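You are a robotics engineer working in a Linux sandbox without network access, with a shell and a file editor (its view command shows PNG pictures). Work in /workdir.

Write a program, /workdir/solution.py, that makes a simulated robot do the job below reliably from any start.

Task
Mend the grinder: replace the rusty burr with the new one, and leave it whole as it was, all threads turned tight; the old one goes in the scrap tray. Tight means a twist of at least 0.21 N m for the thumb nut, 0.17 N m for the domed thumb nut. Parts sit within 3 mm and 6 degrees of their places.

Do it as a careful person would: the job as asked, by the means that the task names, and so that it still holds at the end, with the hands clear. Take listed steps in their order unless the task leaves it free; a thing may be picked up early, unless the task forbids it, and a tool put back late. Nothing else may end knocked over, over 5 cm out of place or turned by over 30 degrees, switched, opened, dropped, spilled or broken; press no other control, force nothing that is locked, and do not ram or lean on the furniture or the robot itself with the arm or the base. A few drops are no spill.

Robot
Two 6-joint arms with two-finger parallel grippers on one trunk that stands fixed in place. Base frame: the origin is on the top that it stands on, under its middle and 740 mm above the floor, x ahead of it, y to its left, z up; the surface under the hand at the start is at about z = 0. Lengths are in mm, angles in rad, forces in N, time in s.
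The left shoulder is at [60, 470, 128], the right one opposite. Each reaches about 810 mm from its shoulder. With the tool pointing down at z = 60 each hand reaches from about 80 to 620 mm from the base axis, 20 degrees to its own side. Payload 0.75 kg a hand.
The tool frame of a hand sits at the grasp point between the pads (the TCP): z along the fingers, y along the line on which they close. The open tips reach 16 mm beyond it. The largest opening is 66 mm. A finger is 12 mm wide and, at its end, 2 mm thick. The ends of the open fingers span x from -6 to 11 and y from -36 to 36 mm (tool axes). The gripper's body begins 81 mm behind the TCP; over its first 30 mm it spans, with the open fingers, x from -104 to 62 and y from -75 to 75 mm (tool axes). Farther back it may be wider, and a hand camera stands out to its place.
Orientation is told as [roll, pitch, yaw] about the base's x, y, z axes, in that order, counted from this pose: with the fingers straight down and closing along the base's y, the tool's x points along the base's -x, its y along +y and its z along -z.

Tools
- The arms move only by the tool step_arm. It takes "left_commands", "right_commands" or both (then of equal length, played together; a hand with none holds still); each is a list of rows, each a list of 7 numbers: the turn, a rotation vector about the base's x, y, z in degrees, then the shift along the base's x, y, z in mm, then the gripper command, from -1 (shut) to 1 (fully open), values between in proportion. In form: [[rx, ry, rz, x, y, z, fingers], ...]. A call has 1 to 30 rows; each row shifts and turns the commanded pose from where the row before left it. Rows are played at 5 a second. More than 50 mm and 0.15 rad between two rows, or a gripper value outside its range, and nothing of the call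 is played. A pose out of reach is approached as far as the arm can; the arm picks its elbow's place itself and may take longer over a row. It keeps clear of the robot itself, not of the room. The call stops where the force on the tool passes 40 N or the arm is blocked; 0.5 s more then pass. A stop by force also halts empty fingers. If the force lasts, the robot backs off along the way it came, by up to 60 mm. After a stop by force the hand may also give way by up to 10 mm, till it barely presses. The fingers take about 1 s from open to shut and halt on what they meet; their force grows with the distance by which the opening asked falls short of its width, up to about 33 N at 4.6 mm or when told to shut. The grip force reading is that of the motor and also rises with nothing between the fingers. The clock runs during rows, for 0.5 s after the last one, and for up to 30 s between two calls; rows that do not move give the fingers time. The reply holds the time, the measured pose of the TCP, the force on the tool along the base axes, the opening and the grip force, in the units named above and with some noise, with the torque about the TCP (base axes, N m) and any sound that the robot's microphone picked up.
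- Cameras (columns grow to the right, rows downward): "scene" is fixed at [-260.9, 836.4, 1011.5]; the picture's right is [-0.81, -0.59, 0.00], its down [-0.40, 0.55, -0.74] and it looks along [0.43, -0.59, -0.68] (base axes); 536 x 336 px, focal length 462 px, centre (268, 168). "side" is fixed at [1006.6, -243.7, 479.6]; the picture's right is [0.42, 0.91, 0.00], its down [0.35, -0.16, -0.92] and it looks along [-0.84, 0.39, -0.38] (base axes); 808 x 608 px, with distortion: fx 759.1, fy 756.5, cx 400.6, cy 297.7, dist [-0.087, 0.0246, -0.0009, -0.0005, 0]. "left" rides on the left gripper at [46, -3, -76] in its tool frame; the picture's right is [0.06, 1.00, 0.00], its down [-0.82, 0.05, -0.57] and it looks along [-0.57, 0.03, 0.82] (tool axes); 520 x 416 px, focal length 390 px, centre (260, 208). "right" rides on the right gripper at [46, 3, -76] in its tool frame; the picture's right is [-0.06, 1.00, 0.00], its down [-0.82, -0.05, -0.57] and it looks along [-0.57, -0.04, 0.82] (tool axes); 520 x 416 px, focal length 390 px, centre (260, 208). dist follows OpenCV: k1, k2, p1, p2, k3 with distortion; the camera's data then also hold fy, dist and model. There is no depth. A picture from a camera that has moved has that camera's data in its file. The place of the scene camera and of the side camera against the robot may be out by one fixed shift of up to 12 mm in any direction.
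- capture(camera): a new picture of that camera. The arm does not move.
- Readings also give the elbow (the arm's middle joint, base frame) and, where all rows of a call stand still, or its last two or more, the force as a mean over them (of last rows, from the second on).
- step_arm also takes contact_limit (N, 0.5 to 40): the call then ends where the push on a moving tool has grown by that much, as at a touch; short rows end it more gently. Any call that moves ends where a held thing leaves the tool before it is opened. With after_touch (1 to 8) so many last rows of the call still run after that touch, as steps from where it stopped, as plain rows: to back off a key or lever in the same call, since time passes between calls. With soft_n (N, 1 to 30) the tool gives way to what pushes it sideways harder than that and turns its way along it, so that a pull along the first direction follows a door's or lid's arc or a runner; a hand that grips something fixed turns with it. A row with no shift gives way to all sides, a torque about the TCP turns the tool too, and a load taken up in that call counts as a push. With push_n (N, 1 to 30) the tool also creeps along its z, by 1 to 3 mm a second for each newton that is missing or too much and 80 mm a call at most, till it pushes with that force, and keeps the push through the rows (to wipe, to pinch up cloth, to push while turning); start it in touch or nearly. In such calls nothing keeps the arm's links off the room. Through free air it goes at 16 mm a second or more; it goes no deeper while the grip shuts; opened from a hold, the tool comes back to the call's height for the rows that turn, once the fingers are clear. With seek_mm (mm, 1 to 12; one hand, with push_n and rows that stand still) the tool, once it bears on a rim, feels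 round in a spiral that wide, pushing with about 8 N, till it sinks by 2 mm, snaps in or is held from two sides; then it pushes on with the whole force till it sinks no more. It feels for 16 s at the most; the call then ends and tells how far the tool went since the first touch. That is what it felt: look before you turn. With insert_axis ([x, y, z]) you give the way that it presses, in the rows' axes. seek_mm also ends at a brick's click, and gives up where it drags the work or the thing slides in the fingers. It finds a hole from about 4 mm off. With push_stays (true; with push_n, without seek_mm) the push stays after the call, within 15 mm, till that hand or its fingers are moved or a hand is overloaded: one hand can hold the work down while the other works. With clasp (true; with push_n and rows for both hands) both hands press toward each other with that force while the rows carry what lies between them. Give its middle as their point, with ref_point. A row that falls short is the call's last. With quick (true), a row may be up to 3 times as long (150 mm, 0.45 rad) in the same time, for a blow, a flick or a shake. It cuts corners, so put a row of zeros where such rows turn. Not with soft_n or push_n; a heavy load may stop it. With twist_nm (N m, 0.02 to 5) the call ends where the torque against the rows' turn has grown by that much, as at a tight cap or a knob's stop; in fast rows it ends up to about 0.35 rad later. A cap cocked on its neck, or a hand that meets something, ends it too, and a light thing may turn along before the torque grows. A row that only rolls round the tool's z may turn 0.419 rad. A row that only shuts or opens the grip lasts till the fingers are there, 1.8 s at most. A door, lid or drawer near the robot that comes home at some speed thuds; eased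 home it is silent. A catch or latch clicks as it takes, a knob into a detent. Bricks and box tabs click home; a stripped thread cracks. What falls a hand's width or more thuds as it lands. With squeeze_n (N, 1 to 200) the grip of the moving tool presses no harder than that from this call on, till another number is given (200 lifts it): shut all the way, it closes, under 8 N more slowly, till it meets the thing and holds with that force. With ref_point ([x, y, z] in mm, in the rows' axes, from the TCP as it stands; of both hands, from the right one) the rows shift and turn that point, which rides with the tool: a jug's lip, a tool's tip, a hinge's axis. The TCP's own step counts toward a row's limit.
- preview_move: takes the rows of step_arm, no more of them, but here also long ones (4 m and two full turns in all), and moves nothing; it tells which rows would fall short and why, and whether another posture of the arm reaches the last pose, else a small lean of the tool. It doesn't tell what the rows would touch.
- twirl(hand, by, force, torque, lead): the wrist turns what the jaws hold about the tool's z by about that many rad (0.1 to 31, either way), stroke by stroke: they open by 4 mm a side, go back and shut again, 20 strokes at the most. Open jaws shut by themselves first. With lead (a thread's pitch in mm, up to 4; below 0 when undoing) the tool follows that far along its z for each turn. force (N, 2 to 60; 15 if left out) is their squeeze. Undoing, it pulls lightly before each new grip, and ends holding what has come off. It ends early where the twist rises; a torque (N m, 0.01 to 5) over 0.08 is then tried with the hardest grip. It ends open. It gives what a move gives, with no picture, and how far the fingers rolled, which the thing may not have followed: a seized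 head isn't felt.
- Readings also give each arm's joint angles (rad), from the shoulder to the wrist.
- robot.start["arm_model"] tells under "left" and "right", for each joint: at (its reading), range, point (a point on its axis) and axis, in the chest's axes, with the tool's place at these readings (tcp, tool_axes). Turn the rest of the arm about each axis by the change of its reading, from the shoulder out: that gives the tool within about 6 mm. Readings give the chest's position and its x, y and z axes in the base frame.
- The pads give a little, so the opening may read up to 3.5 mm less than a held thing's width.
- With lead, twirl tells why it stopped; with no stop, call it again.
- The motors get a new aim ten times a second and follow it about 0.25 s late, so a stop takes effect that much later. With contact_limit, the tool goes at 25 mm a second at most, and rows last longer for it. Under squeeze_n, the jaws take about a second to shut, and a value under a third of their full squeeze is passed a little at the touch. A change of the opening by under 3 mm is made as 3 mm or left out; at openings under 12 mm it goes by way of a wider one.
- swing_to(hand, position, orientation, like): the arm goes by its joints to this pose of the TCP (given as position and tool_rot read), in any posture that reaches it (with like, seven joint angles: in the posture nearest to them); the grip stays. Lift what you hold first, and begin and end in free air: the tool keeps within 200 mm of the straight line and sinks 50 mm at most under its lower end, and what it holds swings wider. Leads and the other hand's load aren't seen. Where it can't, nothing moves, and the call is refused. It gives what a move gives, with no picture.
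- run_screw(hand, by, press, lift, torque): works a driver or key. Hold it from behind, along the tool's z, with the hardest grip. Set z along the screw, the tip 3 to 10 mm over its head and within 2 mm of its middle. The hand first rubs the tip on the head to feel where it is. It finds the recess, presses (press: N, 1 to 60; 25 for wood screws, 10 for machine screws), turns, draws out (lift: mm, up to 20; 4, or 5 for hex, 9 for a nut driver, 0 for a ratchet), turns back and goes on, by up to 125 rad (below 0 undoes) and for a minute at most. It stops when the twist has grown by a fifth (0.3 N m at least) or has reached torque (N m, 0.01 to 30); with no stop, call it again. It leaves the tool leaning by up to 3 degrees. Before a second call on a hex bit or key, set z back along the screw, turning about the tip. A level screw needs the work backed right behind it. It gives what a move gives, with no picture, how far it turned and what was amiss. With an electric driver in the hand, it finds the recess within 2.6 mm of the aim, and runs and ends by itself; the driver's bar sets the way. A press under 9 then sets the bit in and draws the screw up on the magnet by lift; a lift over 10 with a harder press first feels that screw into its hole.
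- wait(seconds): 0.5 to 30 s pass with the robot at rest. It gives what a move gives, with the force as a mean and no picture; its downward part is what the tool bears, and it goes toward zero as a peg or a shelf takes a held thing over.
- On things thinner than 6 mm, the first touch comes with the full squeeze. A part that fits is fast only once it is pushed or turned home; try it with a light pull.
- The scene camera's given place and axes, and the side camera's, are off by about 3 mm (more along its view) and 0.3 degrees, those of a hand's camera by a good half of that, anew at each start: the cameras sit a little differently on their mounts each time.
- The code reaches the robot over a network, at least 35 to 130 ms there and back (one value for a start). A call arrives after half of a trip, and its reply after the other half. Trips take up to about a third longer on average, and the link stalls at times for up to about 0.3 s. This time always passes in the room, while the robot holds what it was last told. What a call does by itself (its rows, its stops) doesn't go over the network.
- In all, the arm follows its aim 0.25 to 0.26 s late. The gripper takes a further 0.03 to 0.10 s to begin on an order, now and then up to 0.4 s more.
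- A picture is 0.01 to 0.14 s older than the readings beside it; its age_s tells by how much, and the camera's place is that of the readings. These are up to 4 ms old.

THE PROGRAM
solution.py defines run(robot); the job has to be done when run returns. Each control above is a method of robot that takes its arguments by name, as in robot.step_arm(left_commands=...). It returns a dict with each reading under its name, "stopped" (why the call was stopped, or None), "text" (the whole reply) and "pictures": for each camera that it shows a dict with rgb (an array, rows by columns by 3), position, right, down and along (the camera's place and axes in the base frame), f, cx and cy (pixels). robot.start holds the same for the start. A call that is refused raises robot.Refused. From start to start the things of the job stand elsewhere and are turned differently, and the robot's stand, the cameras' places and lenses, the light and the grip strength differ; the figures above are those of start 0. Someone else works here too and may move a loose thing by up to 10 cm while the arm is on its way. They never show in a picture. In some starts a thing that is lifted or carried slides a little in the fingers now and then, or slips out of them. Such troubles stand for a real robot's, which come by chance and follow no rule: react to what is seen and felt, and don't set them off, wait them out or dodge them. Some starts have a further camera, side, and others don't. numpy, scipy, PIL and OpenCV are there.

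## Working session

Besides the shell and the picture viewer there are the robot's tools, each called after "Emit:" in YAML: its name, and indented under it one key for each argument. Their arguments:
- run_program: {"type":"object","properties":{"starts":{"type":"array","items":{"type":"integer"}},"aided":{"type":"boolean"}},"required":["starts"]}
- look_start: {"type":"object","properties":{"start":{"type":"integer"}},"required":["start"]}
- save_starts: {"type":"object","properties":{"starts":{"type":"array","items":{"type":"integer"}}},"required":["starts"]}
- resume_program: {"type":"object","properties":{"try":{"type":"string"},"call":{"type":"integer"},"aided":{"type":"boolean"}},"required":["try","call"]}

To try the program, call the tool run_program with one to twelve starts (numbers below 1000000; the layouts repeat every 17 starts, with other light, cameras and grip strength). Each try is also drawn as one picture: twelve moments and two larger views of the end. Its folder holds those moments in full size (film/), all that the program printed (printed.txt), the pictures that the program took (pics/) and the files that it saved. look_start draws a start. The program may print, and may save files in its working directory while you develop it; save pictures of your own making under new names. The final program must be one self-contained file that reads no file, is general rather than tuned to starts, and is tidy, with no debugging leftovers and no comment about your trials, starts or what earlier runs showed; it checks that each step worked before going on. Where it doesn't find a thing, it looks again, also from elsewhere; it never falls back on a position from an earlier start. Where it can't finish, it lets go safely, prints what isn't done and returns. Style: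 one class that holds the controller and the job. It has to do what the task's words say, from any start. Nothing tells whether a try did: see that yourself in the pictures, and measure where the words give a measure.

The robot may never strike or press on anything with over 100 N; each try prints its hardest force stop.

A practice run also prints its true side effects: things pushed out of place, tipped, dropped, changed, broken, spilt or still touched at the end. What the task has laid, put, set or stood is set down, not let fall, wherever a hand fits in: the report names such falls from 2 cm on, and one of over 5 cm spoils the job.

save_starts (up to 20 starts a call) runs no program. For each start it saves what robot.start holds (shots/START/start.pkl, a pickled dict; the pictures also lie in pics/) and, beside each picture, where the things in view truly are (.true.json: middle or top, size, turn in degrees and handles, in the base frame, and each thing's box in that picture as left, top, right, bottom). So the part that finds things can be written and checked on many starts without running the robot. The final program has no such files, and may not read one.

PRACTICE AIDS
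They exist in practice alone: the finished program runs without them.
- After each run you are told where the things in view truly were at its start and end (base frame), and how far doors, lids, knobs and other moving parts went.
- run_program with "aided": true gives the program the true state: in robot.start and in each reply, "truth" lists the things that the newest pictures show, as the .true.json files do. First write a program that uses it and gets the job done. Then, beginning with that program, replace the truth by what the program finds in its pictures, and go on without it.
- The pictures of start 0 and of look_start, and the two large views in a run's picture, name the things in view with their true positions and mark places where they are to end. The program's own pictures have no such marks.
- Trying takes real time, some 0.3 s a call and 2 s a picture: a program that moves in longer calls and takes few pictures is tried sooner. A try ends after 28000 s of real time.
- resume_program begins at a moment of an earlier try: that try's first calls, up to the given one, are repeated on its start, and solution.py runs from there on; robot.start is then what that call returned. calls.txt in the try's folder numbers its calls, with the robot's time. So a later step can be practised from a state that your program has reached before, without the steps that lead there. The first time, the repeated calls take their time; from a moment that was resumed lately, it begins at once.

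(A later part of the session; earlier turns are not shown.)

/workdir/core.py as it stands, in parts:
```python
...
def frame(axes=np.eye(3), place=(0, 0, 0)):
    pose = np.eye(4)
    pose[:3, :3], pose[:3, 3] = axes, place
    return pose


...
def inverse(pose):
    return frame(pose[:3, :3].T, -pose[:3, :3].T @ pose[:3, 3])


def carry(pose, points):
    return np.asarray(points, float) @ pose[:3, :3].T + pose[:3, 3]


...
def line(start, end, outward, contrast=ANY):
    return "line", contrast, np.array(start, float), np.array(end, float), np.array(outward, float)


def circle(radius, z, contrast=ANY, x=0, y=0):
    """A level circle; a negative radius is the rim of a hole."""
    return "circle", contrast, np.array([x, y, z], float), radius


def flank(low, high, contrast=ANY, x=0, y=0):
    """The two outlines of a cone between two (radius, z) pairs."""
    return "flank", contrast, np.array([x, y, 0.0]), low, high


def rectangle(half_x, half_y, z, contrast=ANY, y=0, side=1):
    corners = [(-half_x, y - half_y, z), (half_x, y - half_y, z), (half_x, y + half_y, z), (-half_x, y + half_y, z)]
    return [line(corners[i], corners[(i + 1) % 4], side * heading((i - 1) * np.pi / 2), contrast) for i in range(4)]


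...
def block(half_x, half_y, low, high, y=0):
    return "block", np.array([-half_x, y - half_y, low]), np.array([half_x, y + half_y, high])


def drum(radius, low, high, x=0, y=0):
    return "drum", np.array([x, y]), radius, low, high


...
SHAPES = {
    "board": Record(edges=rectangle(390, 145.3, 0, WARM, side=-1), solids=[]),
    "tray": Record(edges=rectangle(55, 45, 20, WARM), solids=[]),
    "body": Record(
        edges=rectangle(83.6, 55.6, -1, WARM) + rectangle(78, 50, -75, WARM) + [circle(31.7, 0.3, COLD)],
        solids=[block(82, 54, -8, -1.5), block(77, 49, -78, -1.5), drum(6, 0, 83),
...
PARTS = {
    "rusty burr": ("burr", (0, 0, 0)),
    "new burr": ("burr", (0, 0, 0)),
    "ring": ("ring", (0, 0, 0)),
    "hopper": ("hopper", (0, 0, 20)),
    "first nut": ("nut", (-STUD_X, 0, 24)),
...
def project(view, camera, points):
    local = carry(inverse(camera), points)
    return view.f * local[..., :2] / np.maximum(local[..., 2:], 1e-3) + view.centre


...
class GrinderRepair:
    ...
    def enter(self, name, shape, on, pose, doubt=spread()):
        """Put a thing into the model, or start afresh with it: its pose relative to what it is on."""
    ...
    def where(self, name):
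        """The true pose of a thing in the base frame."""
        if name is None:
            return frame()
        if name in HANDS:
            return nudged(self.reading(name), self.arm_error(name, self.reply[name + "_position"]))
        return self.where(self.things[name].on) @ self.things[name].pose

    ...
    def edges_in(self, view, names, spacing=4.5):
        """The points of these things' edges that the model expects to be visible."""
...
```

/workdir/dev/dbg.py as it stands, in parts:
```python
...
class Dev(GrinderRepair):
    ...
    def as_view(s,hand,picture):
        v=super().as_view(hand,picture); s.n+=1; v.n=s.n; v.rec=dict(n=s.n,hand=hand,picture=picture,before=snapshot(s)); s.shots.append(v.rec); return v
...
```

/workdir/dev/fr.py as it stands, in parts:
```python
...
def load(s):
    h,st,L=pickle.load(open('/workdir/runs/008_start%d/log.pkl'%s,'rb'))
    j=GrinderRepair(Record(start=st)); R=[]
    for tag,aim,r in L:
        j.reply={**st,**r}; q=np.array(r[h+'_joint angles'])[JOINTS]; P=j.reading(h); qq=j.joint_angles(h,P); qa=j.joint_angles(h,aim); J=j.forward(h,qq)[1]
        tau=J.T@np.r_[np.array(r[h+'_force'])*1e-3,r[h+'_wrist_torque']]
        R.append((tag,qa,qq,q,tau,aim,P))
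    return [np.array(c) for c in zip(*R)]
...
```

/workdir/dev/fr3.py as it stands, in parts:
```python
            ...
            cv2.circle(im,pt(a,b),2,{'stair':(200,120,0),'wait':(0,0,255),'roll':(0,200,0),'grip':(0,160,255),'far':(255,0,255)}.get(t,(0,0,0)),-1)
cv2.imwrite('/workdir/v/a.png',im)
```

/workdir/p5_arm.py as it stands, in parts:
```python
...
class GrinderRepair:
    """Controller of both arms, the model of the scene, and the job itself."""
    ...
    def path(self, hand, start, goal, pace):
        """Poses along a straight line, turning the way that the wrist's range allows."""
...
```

```bash
cd /workdir && cat p6_see.py dev/dbg.py solution.py; cat m.sh build.sh
```

```text
    # ------------------------------------------------------------------------ the model of the scene

    def enter(self, name, shape, on, pose, doubt=spread()):
        """Put a thing into the model, or start afresh with it: its pose relative to what it is on."""
        if name not in self.things:
            size = len(self.covariance)
            self.covariance = np.pad(self.covariance, (0, 6))
            self.things[name] = Record(slot=slice(size, size + 6), shape=shape)
        thing = self.things[name]
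        thing.on, thing.pose, thing.known = on, pose, True
        self.covariance[thing.slot], self.covariance[:, thing.slot] = 0, 0
        self.doubt(name, doubt)

    def doubt(self, name, more):
        """Add to the uncertainty of a thing; it is given in the base's axes."""
        axes = np.eye(6) if name in HANDS else np.kron(np.eye(2), self.basis(name))
        slot = self.things[name].slot
        self.covariance[slot, slot] += axes.T @ more @ axes

    def hand_over(self, name, to, doubt):
        """From now on the thing moves with another (or with nothing)."""
        self.enter(name, None, to, inverse(self.where(to)) @ self.where(name), doubt)

    def where(self, name):
        """The true pose of a thing in the base frame."""
        if name is None:
            return frame()
        if name in HANDS:
            return nudged(self.reading(name), self.arm_error(name, self.reply[name + "_position"]))
        return self.where(self.things[name].on) @ self.things[name].pose

    def basis(self, name):
        """The axes in which the filter counts a thing's errors."""
        if name in HANDS:
            return turn(self.azimuth(name, self.reply[name + "_position"]) * UP)
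        return self.where(self.things[name].on)[:3, :3]

    def chain(self, name):
        return [] if name is None else [name] + self.chain(self.things[name].on)

    def correct(self, poses, change):
        for name, thing in self.things.items():
            thing.pose = nudged(poses[name], change[thing.slot])

    def poses(self):
        return {name: thing.pose for name, thing in self.things.items()}

    # ------------------------------------------------------------------------ seeing

    def photograph(self, hand):
        arm, now = self.arms[hand], self.reading(hand)
        travel = gap(arm.last_look, now)
        distance, swing = np.linalg.norm(travel[:3]), np.linalg.norm(travel[3:])
        drift = min(0.25 + 0.012 * distance + 0.4 * swing, 2.5)
        self.doubt(hand, spread(drift, drift, 0.06 + 0.15 * drift, 0.1 + 0.15 * drift))
        arm.last_look = now
        return self.as_view(hand, self.robot.capture(camera=hand)["pictures"][hand])

    def as_view(self, hand, picture):
        view = develop(picture)
        view.hand, view.opening = hand, self.reply[hand + "_grip_width"]
        camera, view.fingers = self.things[hand + " camera"].pose, np.zeros(view.rgb.shape[:2], np.uint8)
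        edges = finger_edges(view.opening)
        for finger in (edges[:3], edges[3:]):
            ends = [edge[2] + share * (edge[3] - edge[2]) for edge in finger for share in (0, 1)]
            tips = project(view, camera, ends)
            far = [tips[i] + 700 * unit(tips[i + 1] - tips[i]) for i in (0, 4)]
            cv2.fillConvexPoly(view.fingers, cv2.convexHull(np.vstack([tips, far]).astype(np.int32)), 1)
        view.fingers = cv2.dilate(view.fingers, np.ones((11, 11), np.uint8))
        return view

    def edges_in(self, view, names, spacing=4.5):
        """The points of these things' edges that the model expects to be visible."""
        camera = self.where(view.hand + " camera")
        eye, rows = camera[:3, 3], []
        for index, name in enumerate(names):
            pose = self.where(name)
            local = carry(inverse(pose), eye)
            step = spacing * np.linalg.norm(local) / view.f
            for edge in self.things[name].shape.edges:
                points, along, outward = trace(edge, local, step)
                rows.append((carry(pose, points), along @ pose[:3, :3].T, outward @ pose[:3, :3].T,
                             np.full(len(points), edge[1]), np.full(len(points), index)))
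        points, along, outward, contrast, owner = (np.concatenate(column) for column in zip(*rows))
        pixels = project(view, camera, points)
        normals = unit(project(view, camera, points + 0.1 * along) - pixels)[:, ::-1] * (1, -1)
        normals *= np.copysign(1, ((project(view, camera, points + 0.1 * outward) - pixels) * normals).sum(1))[:, None]
        seen = Record(points=points, pixels=pixels, normals=normals, contrast=contrast, owner=owner)
        seen = subset(seen, ((points - eye) @ camera[:3, 2] > 20) & (pixels > 3).all(1) & (pixels < view.size - 4).all(1))
        if names == [view.hand + " fingers"]:
            return seen
        local = carry(inverse(self.where(view.hand)), seen.points)
        between = np.abs(local[:, 1]) < view.opening / 2 + 0.1 * np.clip(17 - local[:, 2], 0, 40) - 0.5
        blocked = (view.fingers[tuple(seen.pixels[:, ::-1].astype(int).T)] > 0) & ~(between & (local[:, 2] < 17))
        for name, thing in self.things.items():
            if thing.known and thing.shape and thing.shape.solids:
                into = inverse(self.where(name))
                blocked |= hidden(thing.shape.solids, carry(into, seen.points), carry(into, eye))
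        return subset(seen, ~blocked)

    def sensitivity(self, view, names, seen, directions):
        """How far each point moves in the picture, along its direction, with every unknown."""
        camera = self.where(view.hand + " camera")
        local = carry(inverse(camera), seen.points)
        slope = np.c_[directions, -(directions * local[:, :2]).sum(1) / local[:, 2]] * view.f / local[:, 2:]
        slope = slope @ camera[:3, :3].T
        jacobian = np.zeros((len(local), len(self.covariance)))
        movers = [(seen.owner == i, name, 1) for i, name in enumerate(names)]
        for rows, name, sign in movers + [(np.ones(len(local), bool), view.hand + " camera", -1)]:
            for link in self.chain(name) if rows.any() else ():
                axes, lever = self.basis(link), seen.points[rows] - self.where(link)[:3, 3]
                jacobian[rows, self.things[link].slot] += sign * np.c_[slope[rows] @ axes, np.cross(lever, slope[rows]) @ axes]
        return jacobian

    def first_guess(self, view, names, reach):
        """The likeliest change of the unknowns that slides these things onto their edges."""
        seen = self.edges_in(view, names)
        if len(seen.points) < 12:
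            return np.zeros(len(self.covariance))
        shift, _ = slide(view, seen, reach)
        jacobian = np.array([self.sensitivity(view, names, seen, np.tile(axis, (len(seen.points), 1))).mean(0) for axis in np.eye(2)])
        return self.covariance @ jacobian.T @ np.linalg.solve(jacobian @ self.covariance @ jacobian.T + np.eye(2), shift)

    def fit(self, view, names, change=None, widest=12.0):
        """Fit the things' edges to the picture and update the filter; returns the support of each."""
        size, before = len(self.covariance), self.poses()
        change = np.zeros(size) if change is None else change
        information = np.zeros((size, size))
        for share, least in ((1.3, 2.5), (1.0, 2.5), (0.7, 2), (0.45, 2), (0.3, 1.5), (0.15, 1.2), (0, 1), (0, 1)):
            self.correct(before, change)
            seen = self.edges_in(view, names)
            if len(seen.points) < 6:
                self.correct(before, 0 * change)
                return {name: Record(count=0, share=0.0) for name in names}
            jacobian = self.sensitivity(view, names, seen, seen.normals)
            expected = np.sqrt(np.maximum(((jacobian @ self.covariance) * jacobian).sum(1), 0))
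            width = np.maximum(share * np.minimum(expected, widest), least)
            offsets, strength = crossings(view, seen, int(2.5 * width.max()) + 1)
            votes = strength * np.exp(-0.5 * (offsets / width[:, None]) ** 2)
            total = votes.sum(1)
            residual = (votes * offsets).sum(1) / (total + 1e-9)
            weighted = jacobian.T * total / (total + 0.15) / (1.5 + width) ** 2
            information = weighted @ jacobian
            change = np.linalg.solve(np.eye(size) + self.covariance @ information, self.covariance @ (weighted @ residual + information @ change))
        self.correct(before, change)
        updated = np.linalg.solve(np.eye(size) + self.covariance @ information, self.covariance)
        self.covariance = (updated + updated.T) / 2
        hits = np.minimum(2 * total, 1)
        return {name: Record(count=int((seen.owner == i).sum()), share=hits[seen.owner == i].sum() / max((seen.owner == i).sum(), 1))
                for i, name in enumerate(names)}

    def visible(self):
        return [name for name, thing in self.things.items()
                if thing.known and thing.shape and thing.shape.edges and not name.endswith("fingers")]

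    def find_fingers(self, hand):
        """Learn from the fingers in the first picture how the camera sits on the hand."""
        view, names = self.as_view(hand, self.robot.start["pictures"][hand]), [hand + " fingers"]
        return self.fit(view, names, self.first_guess(view, names, 24), widest=6)[names[0]]

    def look(self, hand, reach=0):
        """Take a picture and bring the model up to date with it."""
        view = self.photograph(hand)
        fixed = [name for name in self.visible() if not set(self.chain(name)) & set(HANDS)]
        guess = self.first_guess(view, fixed, reach) if reach else None
        view.support = self.fit(view, self.visible(), guess, widest=6 if reach else 12)
        return view

import sys,pickle,os,time
sys.path.insert(0,'/workdir')
from core import *
import core
np.set_printoptions(precision=2,suppress=True,linewidth=200)
def overlay(job,view,names=None,s=1.5,gamma=0.65):
    im=cv2.resize((255*(view.rgb[:,:,::-1]/255.)**gamma).astype(np.uint8),None,fx=s,fy=s,interpolation=cv2.INTER_CUBIC)
    names=names or job.visible()
    if not names: return im
    seen=job.edges_in(view,names)
    if len(seen.points):
        off,st=crossings(view,seen,4); hit=(st*np.exp(-off**2/2)).sum(1)>0.25
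        for p,k in zip(seen.pixels,hit): cv2.circle(im,tuple(int(round(a*16)) for a in (p+.5)*s-.5),13,(0,255,0) if k else (0,0,255),-1,cv2.LINE_AA,4)
    return im
def snapshot(job):
    return dict(reply={k:v for k,v in job.reply.items() if k not in('pictures',)},things={n:(t.on,t.pose.copy(),t.known) for n,t in job.things.items()},cov=job.covariance.copy())
class Dev(GrinderRepair):
    def __init__(s,robot):
        s.n=0; s.shots=[]; s.verbose=True
        os.makedirs('o',exist_ok=True)
        super().__init__(robot)
    def as_view(s,hand,picture):
        v=super().as_view(hand,picture); s.n+=1; v.n=s.n; v.rec=dict(n=s.n,hand=hand,picture=picture,before=snapshot(s)); s.shots.append(v.rec); return v
    def note(s,v,tag=''):
        v.rec['after']=snapshot(s); v.rec['tag']=tag
        im=overlay(s,v); cv2.putText(im,'%d %s %s'%(v.n,v.hand,tag),(5,18),0,0.6,(0,255,255),1); cv2.imwrite('o/%03d.jpg'%v.n,im,[1,92])
        e=gap(frame(),s.things[v.hand].pose)
        print('  #%d t=%.0f %s %s tcp'%(v.n,s.reply['clock'],v.hand[0],tag),s.where(v.hand)[:3,3].round(1),'err',e[:3].round(1),np.degrees(e[3:]).round(1),' '.join('%s:%d/%.2f'%(k,a.count,a.share) for k,a in getattr(v,'support',{}).items() if a.count))
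    def look(s,hand,*a,**k):
        v=super().look(hand,*a,**k); s.note(v); return v
    def settle(s,hand,goal,*a,**k):
        s.steps=0; r=super().settle(hand,goal,*a,**k); m=gap(s.where(hand),goal)
        if s.verbose: print('     settle',r or '',s.steps,m[:3].round(1),np.degrees(m[3:]).round(1))
        return r
    def play(s,hand,*a,**k):
        s.steps=getattr(s,'steps',0)+1
        r=super().play(hand,*a,**k)
        extra=[l for l in s.reply['text'].split('\n') if l and not l.startswith(('left','right','chest','clock','stopped'))]
        if extra: print('     TEXT',extra)
        if r: print('     STOP',r[:90],s.reply[hand+'_force'],s.where(hand)[:3,3])
        return r
    def save(s): pickle.dump(({k:v for k,v in s.robot.start.items()},s.shots),open('shots.pkl','wb'))
    def from_truth(s):
        tr={t['name']:t for t in s.robot.start['truth']}
        g=tr['spice grinder body']; b=tr['grey work board']
        s.enter('body',SHAPES['body'],None,upright(*g['centre'][:2],LID_TOP,np.radians(g['yaw'])),spread(.3,0,0,.3))
        s.enter('board',SHAPES['board'],None,upright(*b['centre'][:2],BOARD_TOP,np.radians(b['yaw'])),spread(1,0,0,.5))
        for n,(sh,seat) in PARTS.items():
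            if n!='new burr': s.enter(n,SHAPES[sh],'body',frame(place=seat),spread(.2,.1,0,.2))
        return tr
def down(x,y,z,yaw): return frame(turn(yaw*UP)@TOOL_DOWN,(x,y,z))
import sys; sys.path.insert(0,'/workdir/dev')
from dbg import *
import time
def run(robot):
    j=Dev(robot); t0=time.time()
    try: go(j,robot)
    except AssertionError as e: print('FAILED',e)
    finally: j.save(); print('wall',time.time()-t0)
def brief(j,h):
    r=j.reply
    return 't=%.0f %s F %s Tz %.2f w %.1f'%(r['clock'],j.where(h)[:3,3].round(1),np.round(r[h+'_force'],0),r[h+'_wrist_torque'][2],r[h+'_grip_width'])
def truth(j,h,n):
    T=[t for t in j.robot.capture(camera=h).get('truth',[]) if t['name']==n]
    T.sort(key=lambda t:np.linalg.norm(t['centre'][:2]-j.where(h)[:2,3]))
    return [(t['centre'],t['yaw'],t['tilt']) for t in T[:1]]
def unscrew(j,h,name,tn,c,z,y0,span,wide,n,crack):
    j.move(h,down(*c[:2],z+45,y0+span/2),opening=wide); j.look(h)
    j.move(h,down(*c[:2],z+22,y0)); j.settle(h,down(*c[:2],z+22,y0),1,3); j.look(h)
    j.settle(h,down(*c[:2],z,y0)); j.ease(h); print(' eased',brief(j,h))
    if crack:
        j.roll(h,span,wide)
        for k in range(2):
            j.roll(h,-0.1,0,squeeze_n=200); print(' crack',brief(j,h))
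            for i in range(5): j.roll(h,-0.07); print(' crack',brief(j,h))
            j.roll(h,-1); print(' crack',brief(j,h),truth(j,h,tn)); j.roll(h,1.45,wide)
        j.roll(h,-span,wide)
    for i in range(n):
        j.roll(h,span,0,squeeze_n=200 if i==0 else 15); print(' turned',i,brief(j,h))
        if i==n-1: break
        j.roll(h,-span,wide)
        j.things[name].pose[2,3]+=span/6.28; z+=span/6.28
        m=gap(j.where(h),down(*c[:2],z,y0))
        if abs(m[2])>2.5 or np.hypot(*m[:2])>1.3: j.settle(h,down(*c[:2],z+.5,y0),.6,1.5); j.ease(h)
    print(truth(j,h,tn))
    j.play(h,[],rest=1,squeeze_n=7); j.hand_over(name,h,spread(.5,2,1,1))
    r=j.glide(h,shifted(j.where(h),22*UP),3); print(' lifted',brief(j,h))
    assert not r and j.width(h)>20,'not free'
    j.play(h,[],rest=1,squeeze_n=18); j.look(h); print(truth(j,h,tn))
def park(j,h,name,tn,xy,yaw,wide,top):
    p=j.where(h); z=12+p[2,3]-j.where(name)[2,3]
    assert not j.move(h,down(*p[:2,3],top,yaw_of(p)),down(*xy,top,yaw),down(*xy,z+25,yaw),pace=35); j.look(h); print(truth(j,h,tn),'z',z)
    j.glide(h,down(*xy,z+7,yaw))
    for k in range(8):
        z0=j.height(h); j.glide(h,down(*xy,z0-3,yaw)); print('   down',brief(j,h))
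        if j.reply[h+'_force'][2]>12 and z0-j.height(h)<1.5: break
    j.hand_over(name,None,spread(1,1,0,2)); j.things[name].pose=upright(*j.where(name)[:2,3],12,yaw_of(j.where(name)))
    j.ease(h); j.play(h,[],opening=wide,rest=1); print('   open',brief(j,h)); j.look(h); j.glide(h,down(*xy,z+45,yaw),10); j.look(h); print(tn,truth(j,h,tn))
    for dy,zz,dx in ((1.3,z+38,0),(-1.3,z+80,20)):
        j.move(h,down(xy[0]+dx,xy[1],zz,yaw+dy),opening=66); j.look(h)
    j.move(h,down(*xy,225,yaw))
def grab(j,h,name,tn,c,z,yaw,wide,up):
    j.move(h,down(*c[:2],225,yaw+.5),opening=66); j.look(h)
    j.move(h,down(*c[:2],200,yaw),opening=wide); j.settle(h,down(*c[:2],200,yaw),1,4); j.look(h)
    if z<170: j.settle(h,down(*c[:2],z+25,yaw),.8,3); j.look(h)
    j.settle(h,down(*c[:2],z,yaw)); j.ease(h); j.look(h); print(tn,truth(j,h,tn))
    j.play(h,[],opening=0,rest=1,squeeze_n=15); print(' shut',brief(j,h)); j.hand_over(name,h,spread(.5,1,1,1))
    z0=z; k=0; P=j.where(h)
    while j.height(h)<z0+up:
        r=j.glide(h,frame(P[:3,:3],(*P[:2,3],j.height(h)+(4 if k<3 else 12))),4); print('   up',brief(j,h)); k+=1
        assert not r and k<20
        if k%3==0:
            v=j.look(h); print(truth(j,h,tn)); assert v.support['body'].count<10 or v.support['body'].share>0.4,'stuck'
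def go(j,robot):
    tr=j.from_truth(); which={340:5,370:13,354:7,343:2,347:6,263:11}[int(tr['spice grinder body']['centre'][0])]
    for h in HANDS: j.find_fingers(h)
    j.move('right',down(300,-330,300,0))
    h='left'; B=j.where('body'); c=B[:3,3]; az=j.azimuth(h,c); by=yaw_of(B); b=j.where('board')[:3,3]
    if which==13:
        j.move(h,down(500,400,200,0)); print(j.robot.preview_move(left_commands=[[0,0,0,4,0,0,1]]*30)['text'][:600]); print(j.arms[h].aim[:3,3])
        print(j.move(h,down(650,400,200,0),down(500,400,200,0))); print(j.reply['text'][:200],j.reply.keys())
        return
    j.move(h,down(*(c[:2]-30*heading(az)[:2]),260,az)); j.look(h,50)
    j.move(h,down(*c[:2],230,az+0.8)); j.look(h)
    j.move(h,down(*c[:2],230,az-0.8)); j.look(h)
    Y=b[1]+355; X=b[0]
    S={5:[(X-85,Y),(X+70,Y),(X-30,Y),(X+10,Y-60),(X+20,Y-115)],7:[(X-85,Y),(X+70,Y),(X-30,Y),(X-85,Y-70),(X+40,Y-80)],11:[(X-60,Y),(X+70,Y),(X,Y),(X+80,Y-70),(X+40,Y-140)],2:[(X-85,Y),(X+90,Y),(X-30,Y),(X-100,Y-70),(X+60,Y-75)]}[which]
    unscrew(j,h,'domed nut','domed thumb nut',c,185.5,az-2.75,5.5,34,7,which==11)
    park(j,h,'domed nut','domed thumb nut',S[0],-0.4,40,230)
    grab(j,h,'crank','grinder crank',c,173,by+np.pi/2,40,25)
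    park(j,h,'crank','grinder crank',S[1],0,40,230)
    for n,xy in (('first nut',S[2]),('second nut',S[3])):
        p=j.where(n)[:3,3]; j.move(h,down(*p[:2],205,by)); j.look(h)
        unscrew(j,h,n,'thumb nut',p,138,by-np.pi/4,np.pi/2,37,25,which==11 and n=='first nut')
        park(j,h,n,'thumb nut',xy,-.4,40,205)
    grab(j,h,'hopper','grinder hopper',c,153,az,66,70)
    park(j,h,'hopper','grinder hopper',S[4],az-by,66,228)
    grab(j,h,'ring','grinding ring',c,115,az,66,90)
    park(j,h,'ring','grinding ring',(X+70,c[1]+125) if which==11 else (X-100,c[1]-40),-1.57,66,215)
    grab(j,h,'rusty burr','rusty burr',c,117,az,50,90)
    j.move(h,down(*(c[:2]-50*heading(az)[:2]),215,az)); j.look(h)
    j.move(h,down(*c[:2],215,az+1)); j.look(h)
    park(j,h,'rusty burr','rusty burr',(X+70,c[1]+50) if which==11 else (X-100,c[1]-105),-1.57,50,215)
    for dx,dy,z,yw in ((0,0,225,az),(0,0,200,az+1),(0,0,195,az-1),(-50,30,190,az),(-30,60,170,by),(0,0,195,az+2.2)):
        j.move(h,down(c[0]+dx,c[1]+dy,220,yw),down(c[0]+dx,c[1]+dy,z,yw)); j.look(h)
#!/bin/bash
# m.sh run cols scale n n n
cd /workdir; python3 - "$@" <<'P'
import sys,glob,cv2,numpy as np
d=sorted(glob.glob('runs/%s*'%sys.argv[1]))[-1]; c=int(sys.argv[2]); s=float(sys.argv[3])
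ims=[cv2.resize(cv2.imread('%s/o/%03d.jpg'%(d,int(n))),None,fx=s,fy=s,interpolation=cv2.INTER_AREA) for n in sys.argv[4:]]
while len(ims)%c: ims.append(ims[0]*0)
cv2.imwrite('v/a.png',np.vstack([np.hstack(ims[r:r+c]) for r in range(0,len(ims),c)]))
P
#!/bin/bash
cd /workdir; cat p[0-9]_*.py > core.py
```

```bash
cd /workdir && ls runs; cat > dev/raw.py <<'P'
import sys,pickle,glob,cv2,numpy as np
# raw.py run cols scale n[:x0,y0,x1,y1] ...
d=sorted(glob.glob('/workdir/runs/%s*'%sys.argv[1]))[-1]; c=int(sys.argv[2]); s=float(sys.argv[3])
st,shots=pickle.load(open(d+'/shots.pkl','rb')); S={r['n']:r for r in shots}
ims=[]
for a in sys.argv[4:]:
    n,*b=a.split(':'); im=S[int(n)]['picture']['rgb'][:,:,::-1]
    im=(255*(im/255.)**0.7).astype(np.uint8)
    if b: x0,y0,x1,y1=map(int,b[0].split(',')); im=im[y0:y1,x0:x1]
    im=cv2.resize(im,None,fx=s,fy=s,interpolation=cv2.INTER_CUBIC); cv2.putText(im,n,(4,18),0,.6,(0,255,255),1); ims.append(im)
H=max(i.shape[0] for i in ims); W=max(i.shape[1] for i in ims)
ims=[np.pad(i,((0,H-i.shape[0]),(0,W-i.shape[1]),(0,0))) for i in ims]
while len(ims)%c: ims.append(ims[0]*0)
cv2.imwrite('/workdir/v/a.png',np.vstack([np.hstack(ims[r:r+c]) for r in range(0,len(ims),c)]))
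P
python3 dev/raw.py 009_start5 3 1.0 5 6 7 8 9 10 11 12 13 14 16 17
```

```text
002_start5
003_start5
004_start1
004_start13
004_start9
005_start13
006_start5
007_start13
007_start2
007_start5
007_start7
008_start0
008_start1
008_start13
008_start2
008_start5
008_start7
009_start11
009_start13
009_start2
009_start5
009_start7
```

View /workdir/v/a.png

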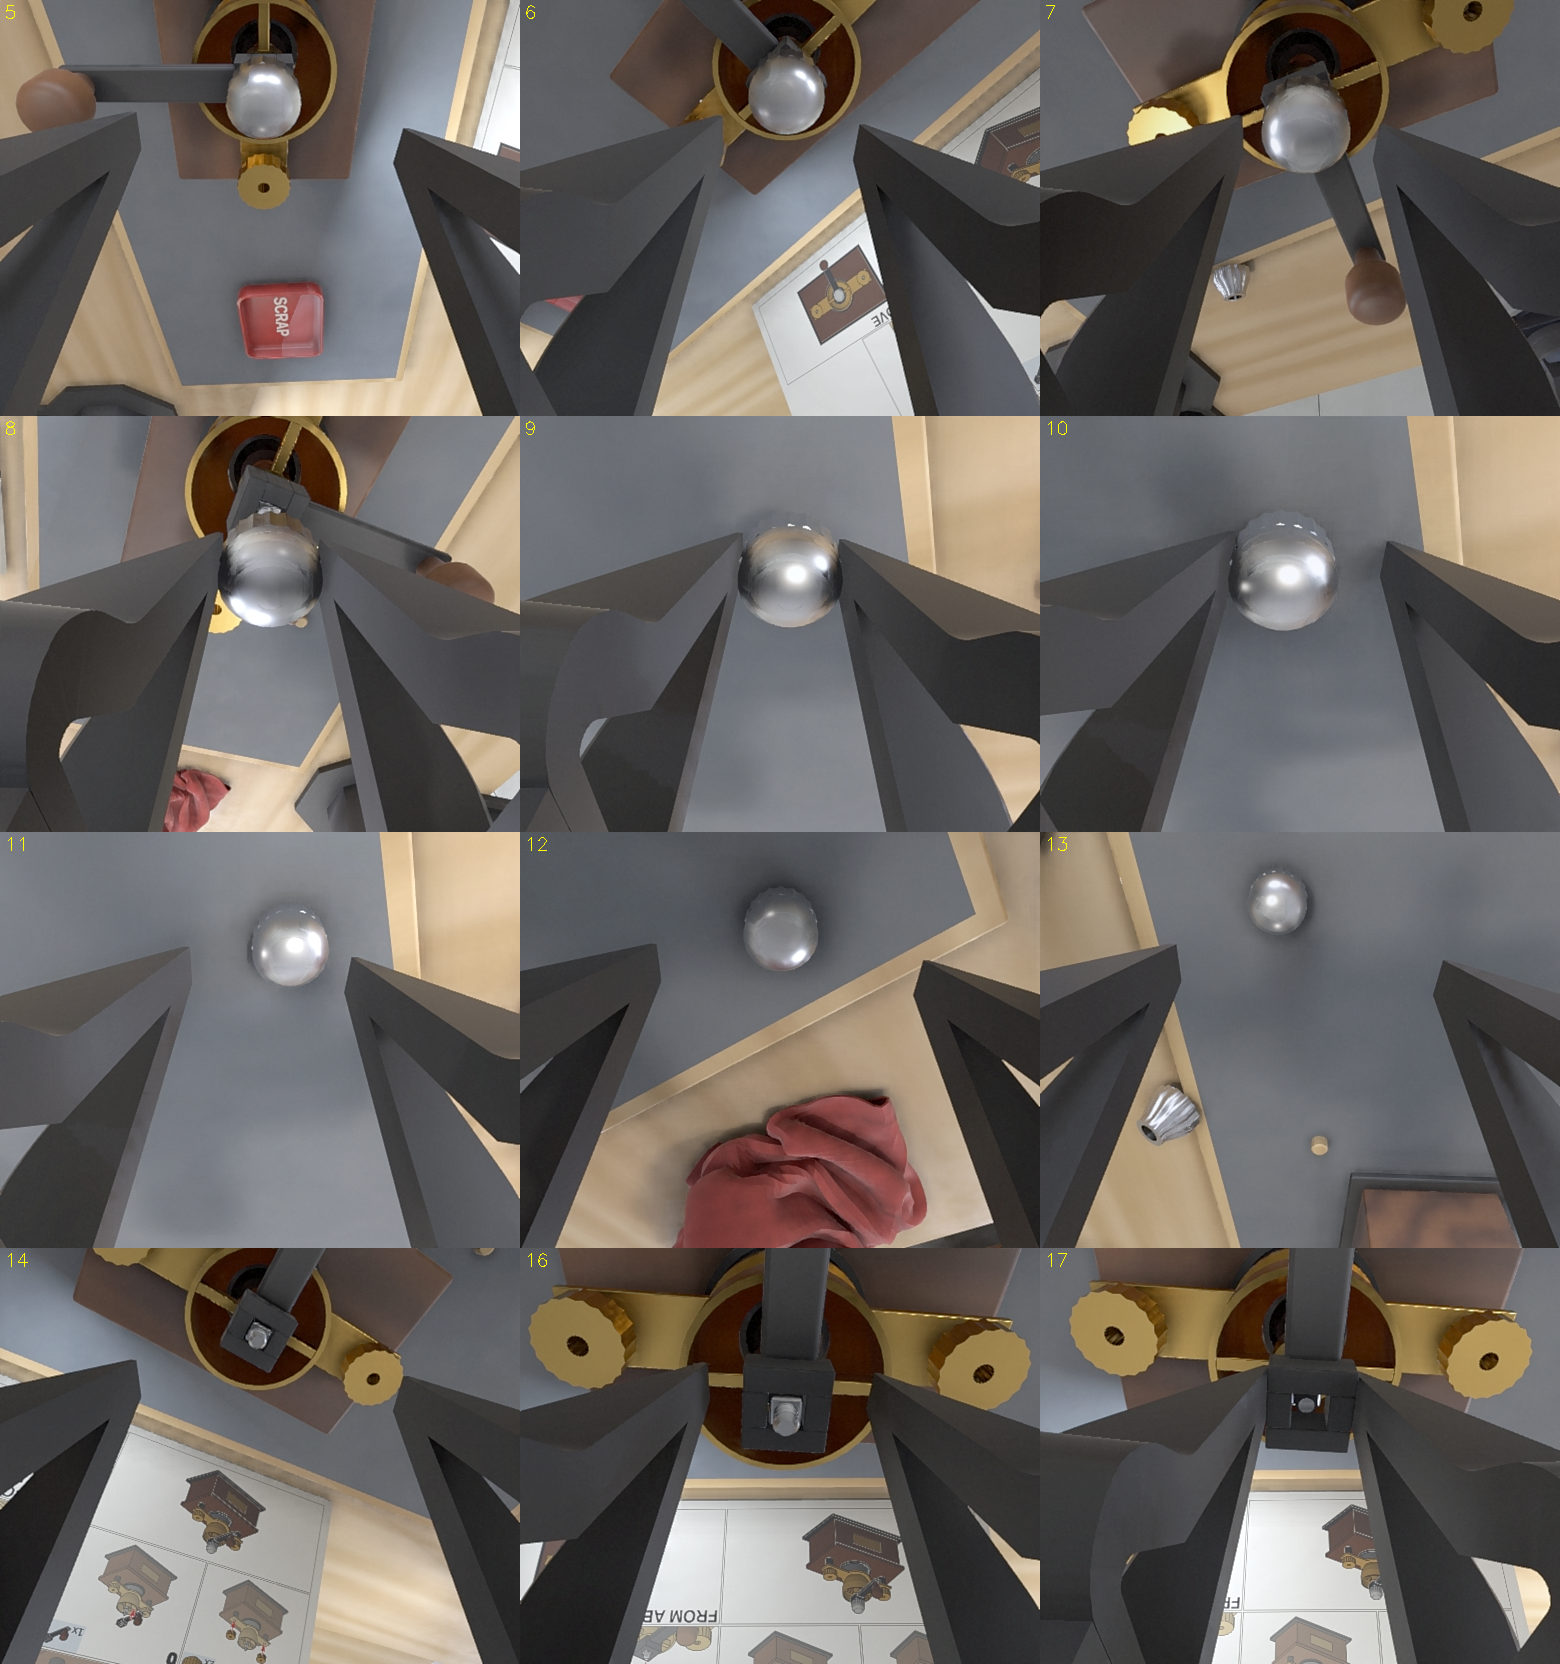

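```bash
cd /workdir && python3 dev/raw.py 009_start5 3 1.0 18 20 22 26 28 43 45 46 47 50 53 55
```

```text
(no output)
```

View /workdir/v/a.png

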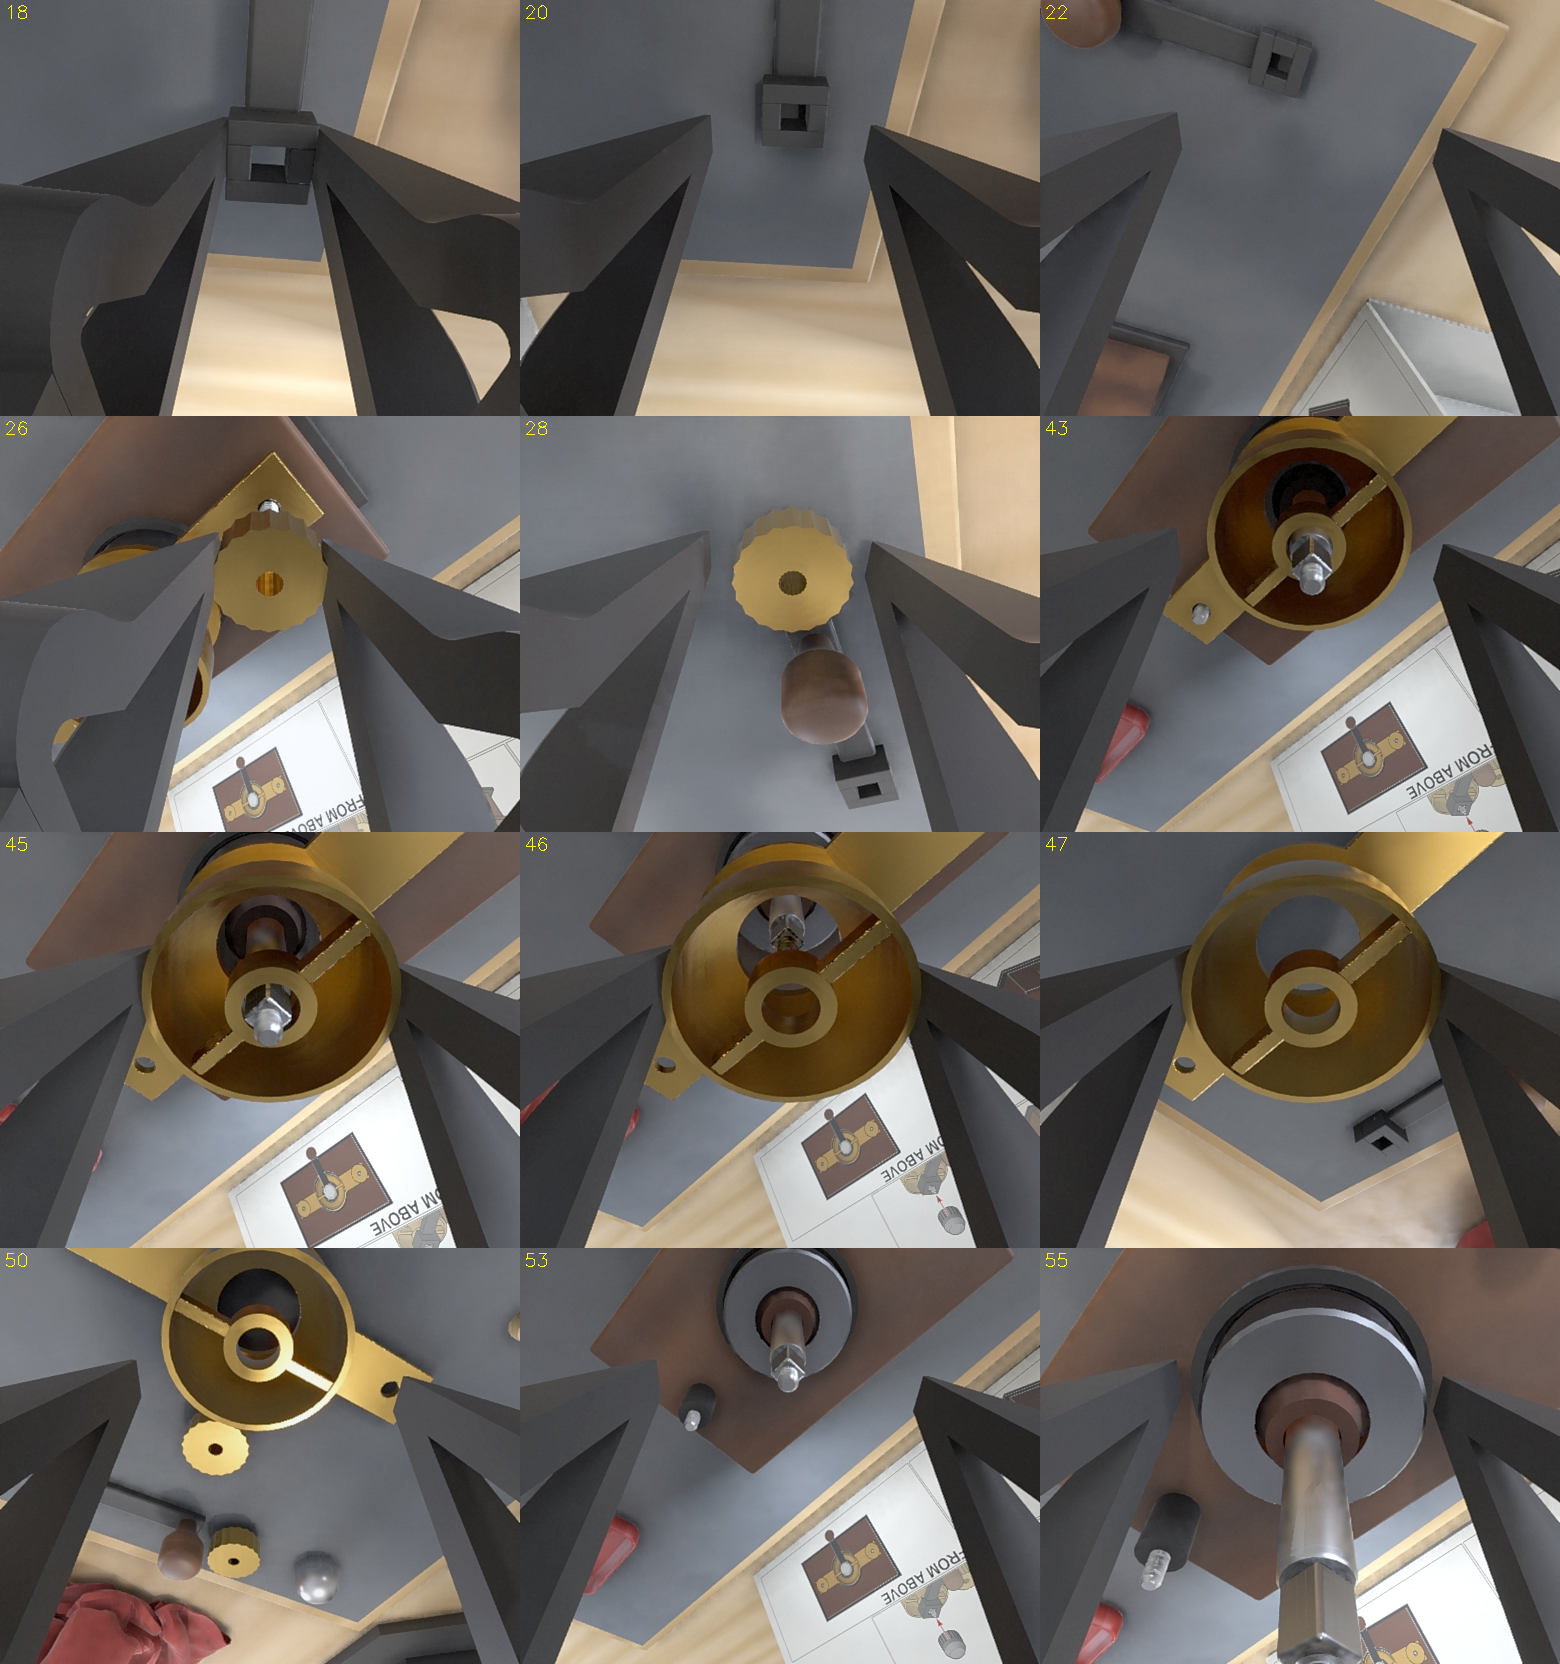

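```bash
cd /workdir && python3 dev/raw.py 009_start5 3 1.0 56 57 58 59 60 61 62 63 64 65 66 67
```

```text
(no output)
```

View /workdir/v/a.png

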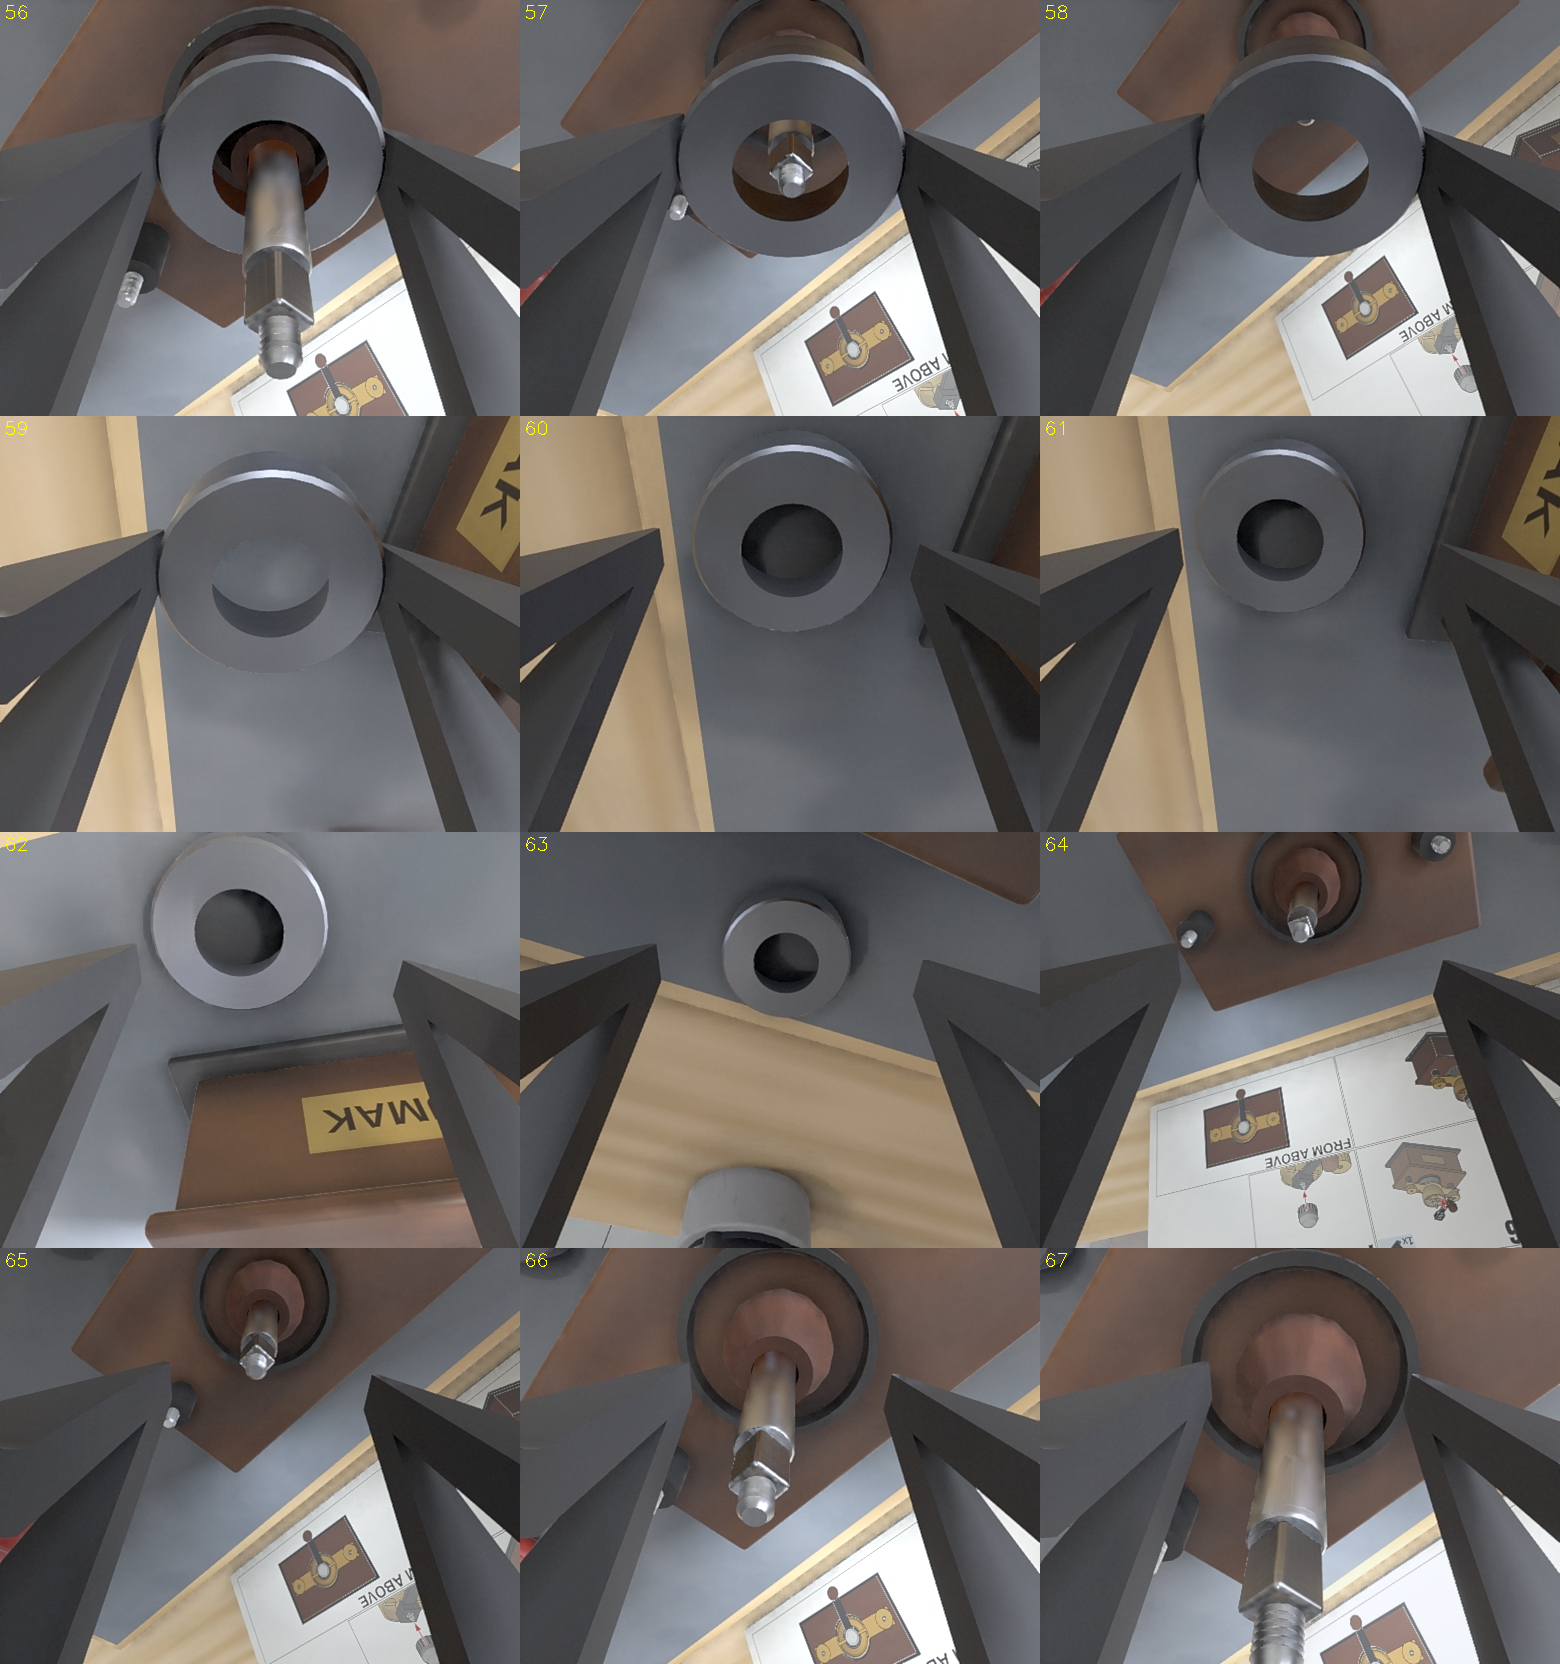

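```bash
cd /workdir && cat > dev/off.py <<'P'
import sys,glob; sys.path.insert(0,'/workdir/dev')
from dbg import *
_c={}
def load(run):
    if run not in _c:
        d=sorted(glob.glob('/workdir/runs/%s*'%run))[-1]; st,shots=pickle.load(open(d+'/shots.pkl','rb')); _c[run]=(st,{r['n']:r for r in shots})
    return _c[run]
def restore(run,n,when='after'):
    st,S=load(run); r=S[n]; snap=r.get(when,r['before'])
    j=GrinderRepair(Record(start=st)); j.reply=snap['reply']
    for name,(on,pose,known) in snap['things'].items():
        if name not in j.things: j.enter(name,SHAPES.get(PARTS[name][0] if name in PARTS else name),None,frame())
    for name,(on,pose,known) in snap['things'].items():
        t=j.things[name]; t.on,t.pose,t.known=on,pose.copy(),known
    j.covariance=snap['cov'].copy()
    return j,j.as_view(r['hand'],r['picture'])
def ray(j,v,uv,name):
    cam=inverse(j.where(name))@j.where(v.hand+' camera')
    return cam[:3,3],cam[:3,:3]@np.r_[(np.array(uv,float)-v.centre)/v.f,1]
def on_plane(j,v,uv,name,z):
    e,d=ray(j,v,uv,name); return e+d*(z-e[2])/d[2]
def zoom(j,v,names,centre,half,s,dots=True):
    c=project(v,j.where(v.hand+' camera'),centre); x0,y0=np.clip(np.round(c-half).astype(int),0,v.size-2*np.array(half)*np.ones(2,int))
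    hx,hy=np.array(half)*np.ones(2,int)
    im=cv2.resize((255*(v.rgb[y0:y0+2*hy,x0:x0+2*hx,::-1]/255.)**.65).astype(np.uint8),None,fx=s,fy=s,interpolation=cv2.INTER_CUBIC)
    if names:
        seen=j.edges_in(v,names,spacing=3.5)
        for p in seen.pixels: cv2.circle(im,tuple(int(round(a*16)) for a in (p-(x0,y0)+.5)*s-.5),14,(0,255,0),-1,cv2.LINE_AA,4)
    cv2.putText(im,'%d,%d'%(x0,y0),(4,16),0,.5,(0,255,255),1)
    return im
def sheet(ims,c):
    H=max(i.shape[0] for i in ims); W=max(i.shape[1] for i in ims)
    ims=[np.pad(i,((0,H-i.shape[0]),(0,W-i.shape[1]),(0,0))) for i in ims]
    while len(ims)%c: ims.append(ims[0]*0)
    cv2.imwrite('/workdir/v/a.png',np.vstack([np.hstack(ims[r:r+c]) for r in range(0,len(ims),c)]))
P
cat > /tmp/t.py <<'P'
import sys; sys.path.insert(0,'/workdir/dev')
from off import *
for r in ('009_start5','009_start2','009_start7'):
    st,S=load(r); print(r,len(S))
    print([(t['name'],t['size'],t['centre']) for t in st['truth'] if 'burr' in t['name'] or 'crank' in t['name'] or 'ring' in t['name'] or 'dome' in t['name']])
B=SHAPES['body']
def post(x): return [flank((7,0),(7,20),x=x),circle(7,20,x=x),flank((2.8,20),(2.8,30),x=x),circle(2.2,31,x=x)]
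B.edges+= [flank((6,0),(6,64)),circle(6,64),flank((3,76),(3,82)),circle(2.3,83)]+rectangle(4.25,4.25,75.5)+[line((a*4.25,b*4.25,64),(a*4.25,b*4.25,75.5),(a,b,0)) for a in(-1,1) for b in (-1,1)]+post(64)+post(-64)
B.solids=B.solids[:2]+[drum(5.8,0,63.5),block(4,4,63,75),drum(2.7,75,82)]
SHAPES['ring'].edges=[circle(27,19),circle(-13.5,20)]
ims=[]
for n,c in ((55,(0,0,55)),(56,(0,0,65)),(57,(0,0,75)),(53,(0,0,40)),(55,(64,0,20)),(53,(64,0,20))):
    j,v=restore('009_start5',n); ims.append(zoom(j,v,['body','ring'],carry(j.where('body'),c),(65,90),4))
sheet(ims,3)
P
python3 /tmp/t.py
```

```text
009_start5 67
[('new burr', [34.0, 34.0, 26.0], [167.0, 252.0, 19.0]), ('grinding ring', [54.0, 54.0, 20.0], [340.0, 92.0, 100.0]), ('grinder crank', [22.0, 92.0, 36.0], [305.0, 95.0, 172.0]), ('domed thumb nut', [25.0, 25.0, 21.0], [340.0, 92.0, 176.0]), ('rusty burr', [34.0, 34.0, 26.0], [340.0, 92.0, 103.0])]
009_start2 67
[('new burr', [34.0, 34.0, 26.0], [280.0, 281.0, 25.0]), ('grinding ring', [54.0, 54.0, 20.0], [343.0, 104.0, 100.0]), ('grinder crank', [22.0, 92.0, 36.0], [317.0, 128.0, 172.0]), ('domed thumb nut', [25.0, 25.0, 21.0], [343.0, 104.0, 176.0]), ('rusty burr', [34.0, 34.0, 26.0], [343.0, 104.0, 103.0])]
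009_start7 35
[('new burr', [34.0, 34.0, 26.0], [213.0, 138.0, 25.0]), ('grinding ring', [54.0, 54.0, 20.0], [354.0, 105.0, 100.0]), ('grinder crank', [22.0, 92.0, 36.0], [320.0, 99.0, 172.0]), ('domed thumb nut', [25.0, 25.0, 21.0], [354.0, 105.0, 176.0]), ('rusty burr', [34.0, 34.0, 26.0], [354.0, 105.0, 103.0])]
```

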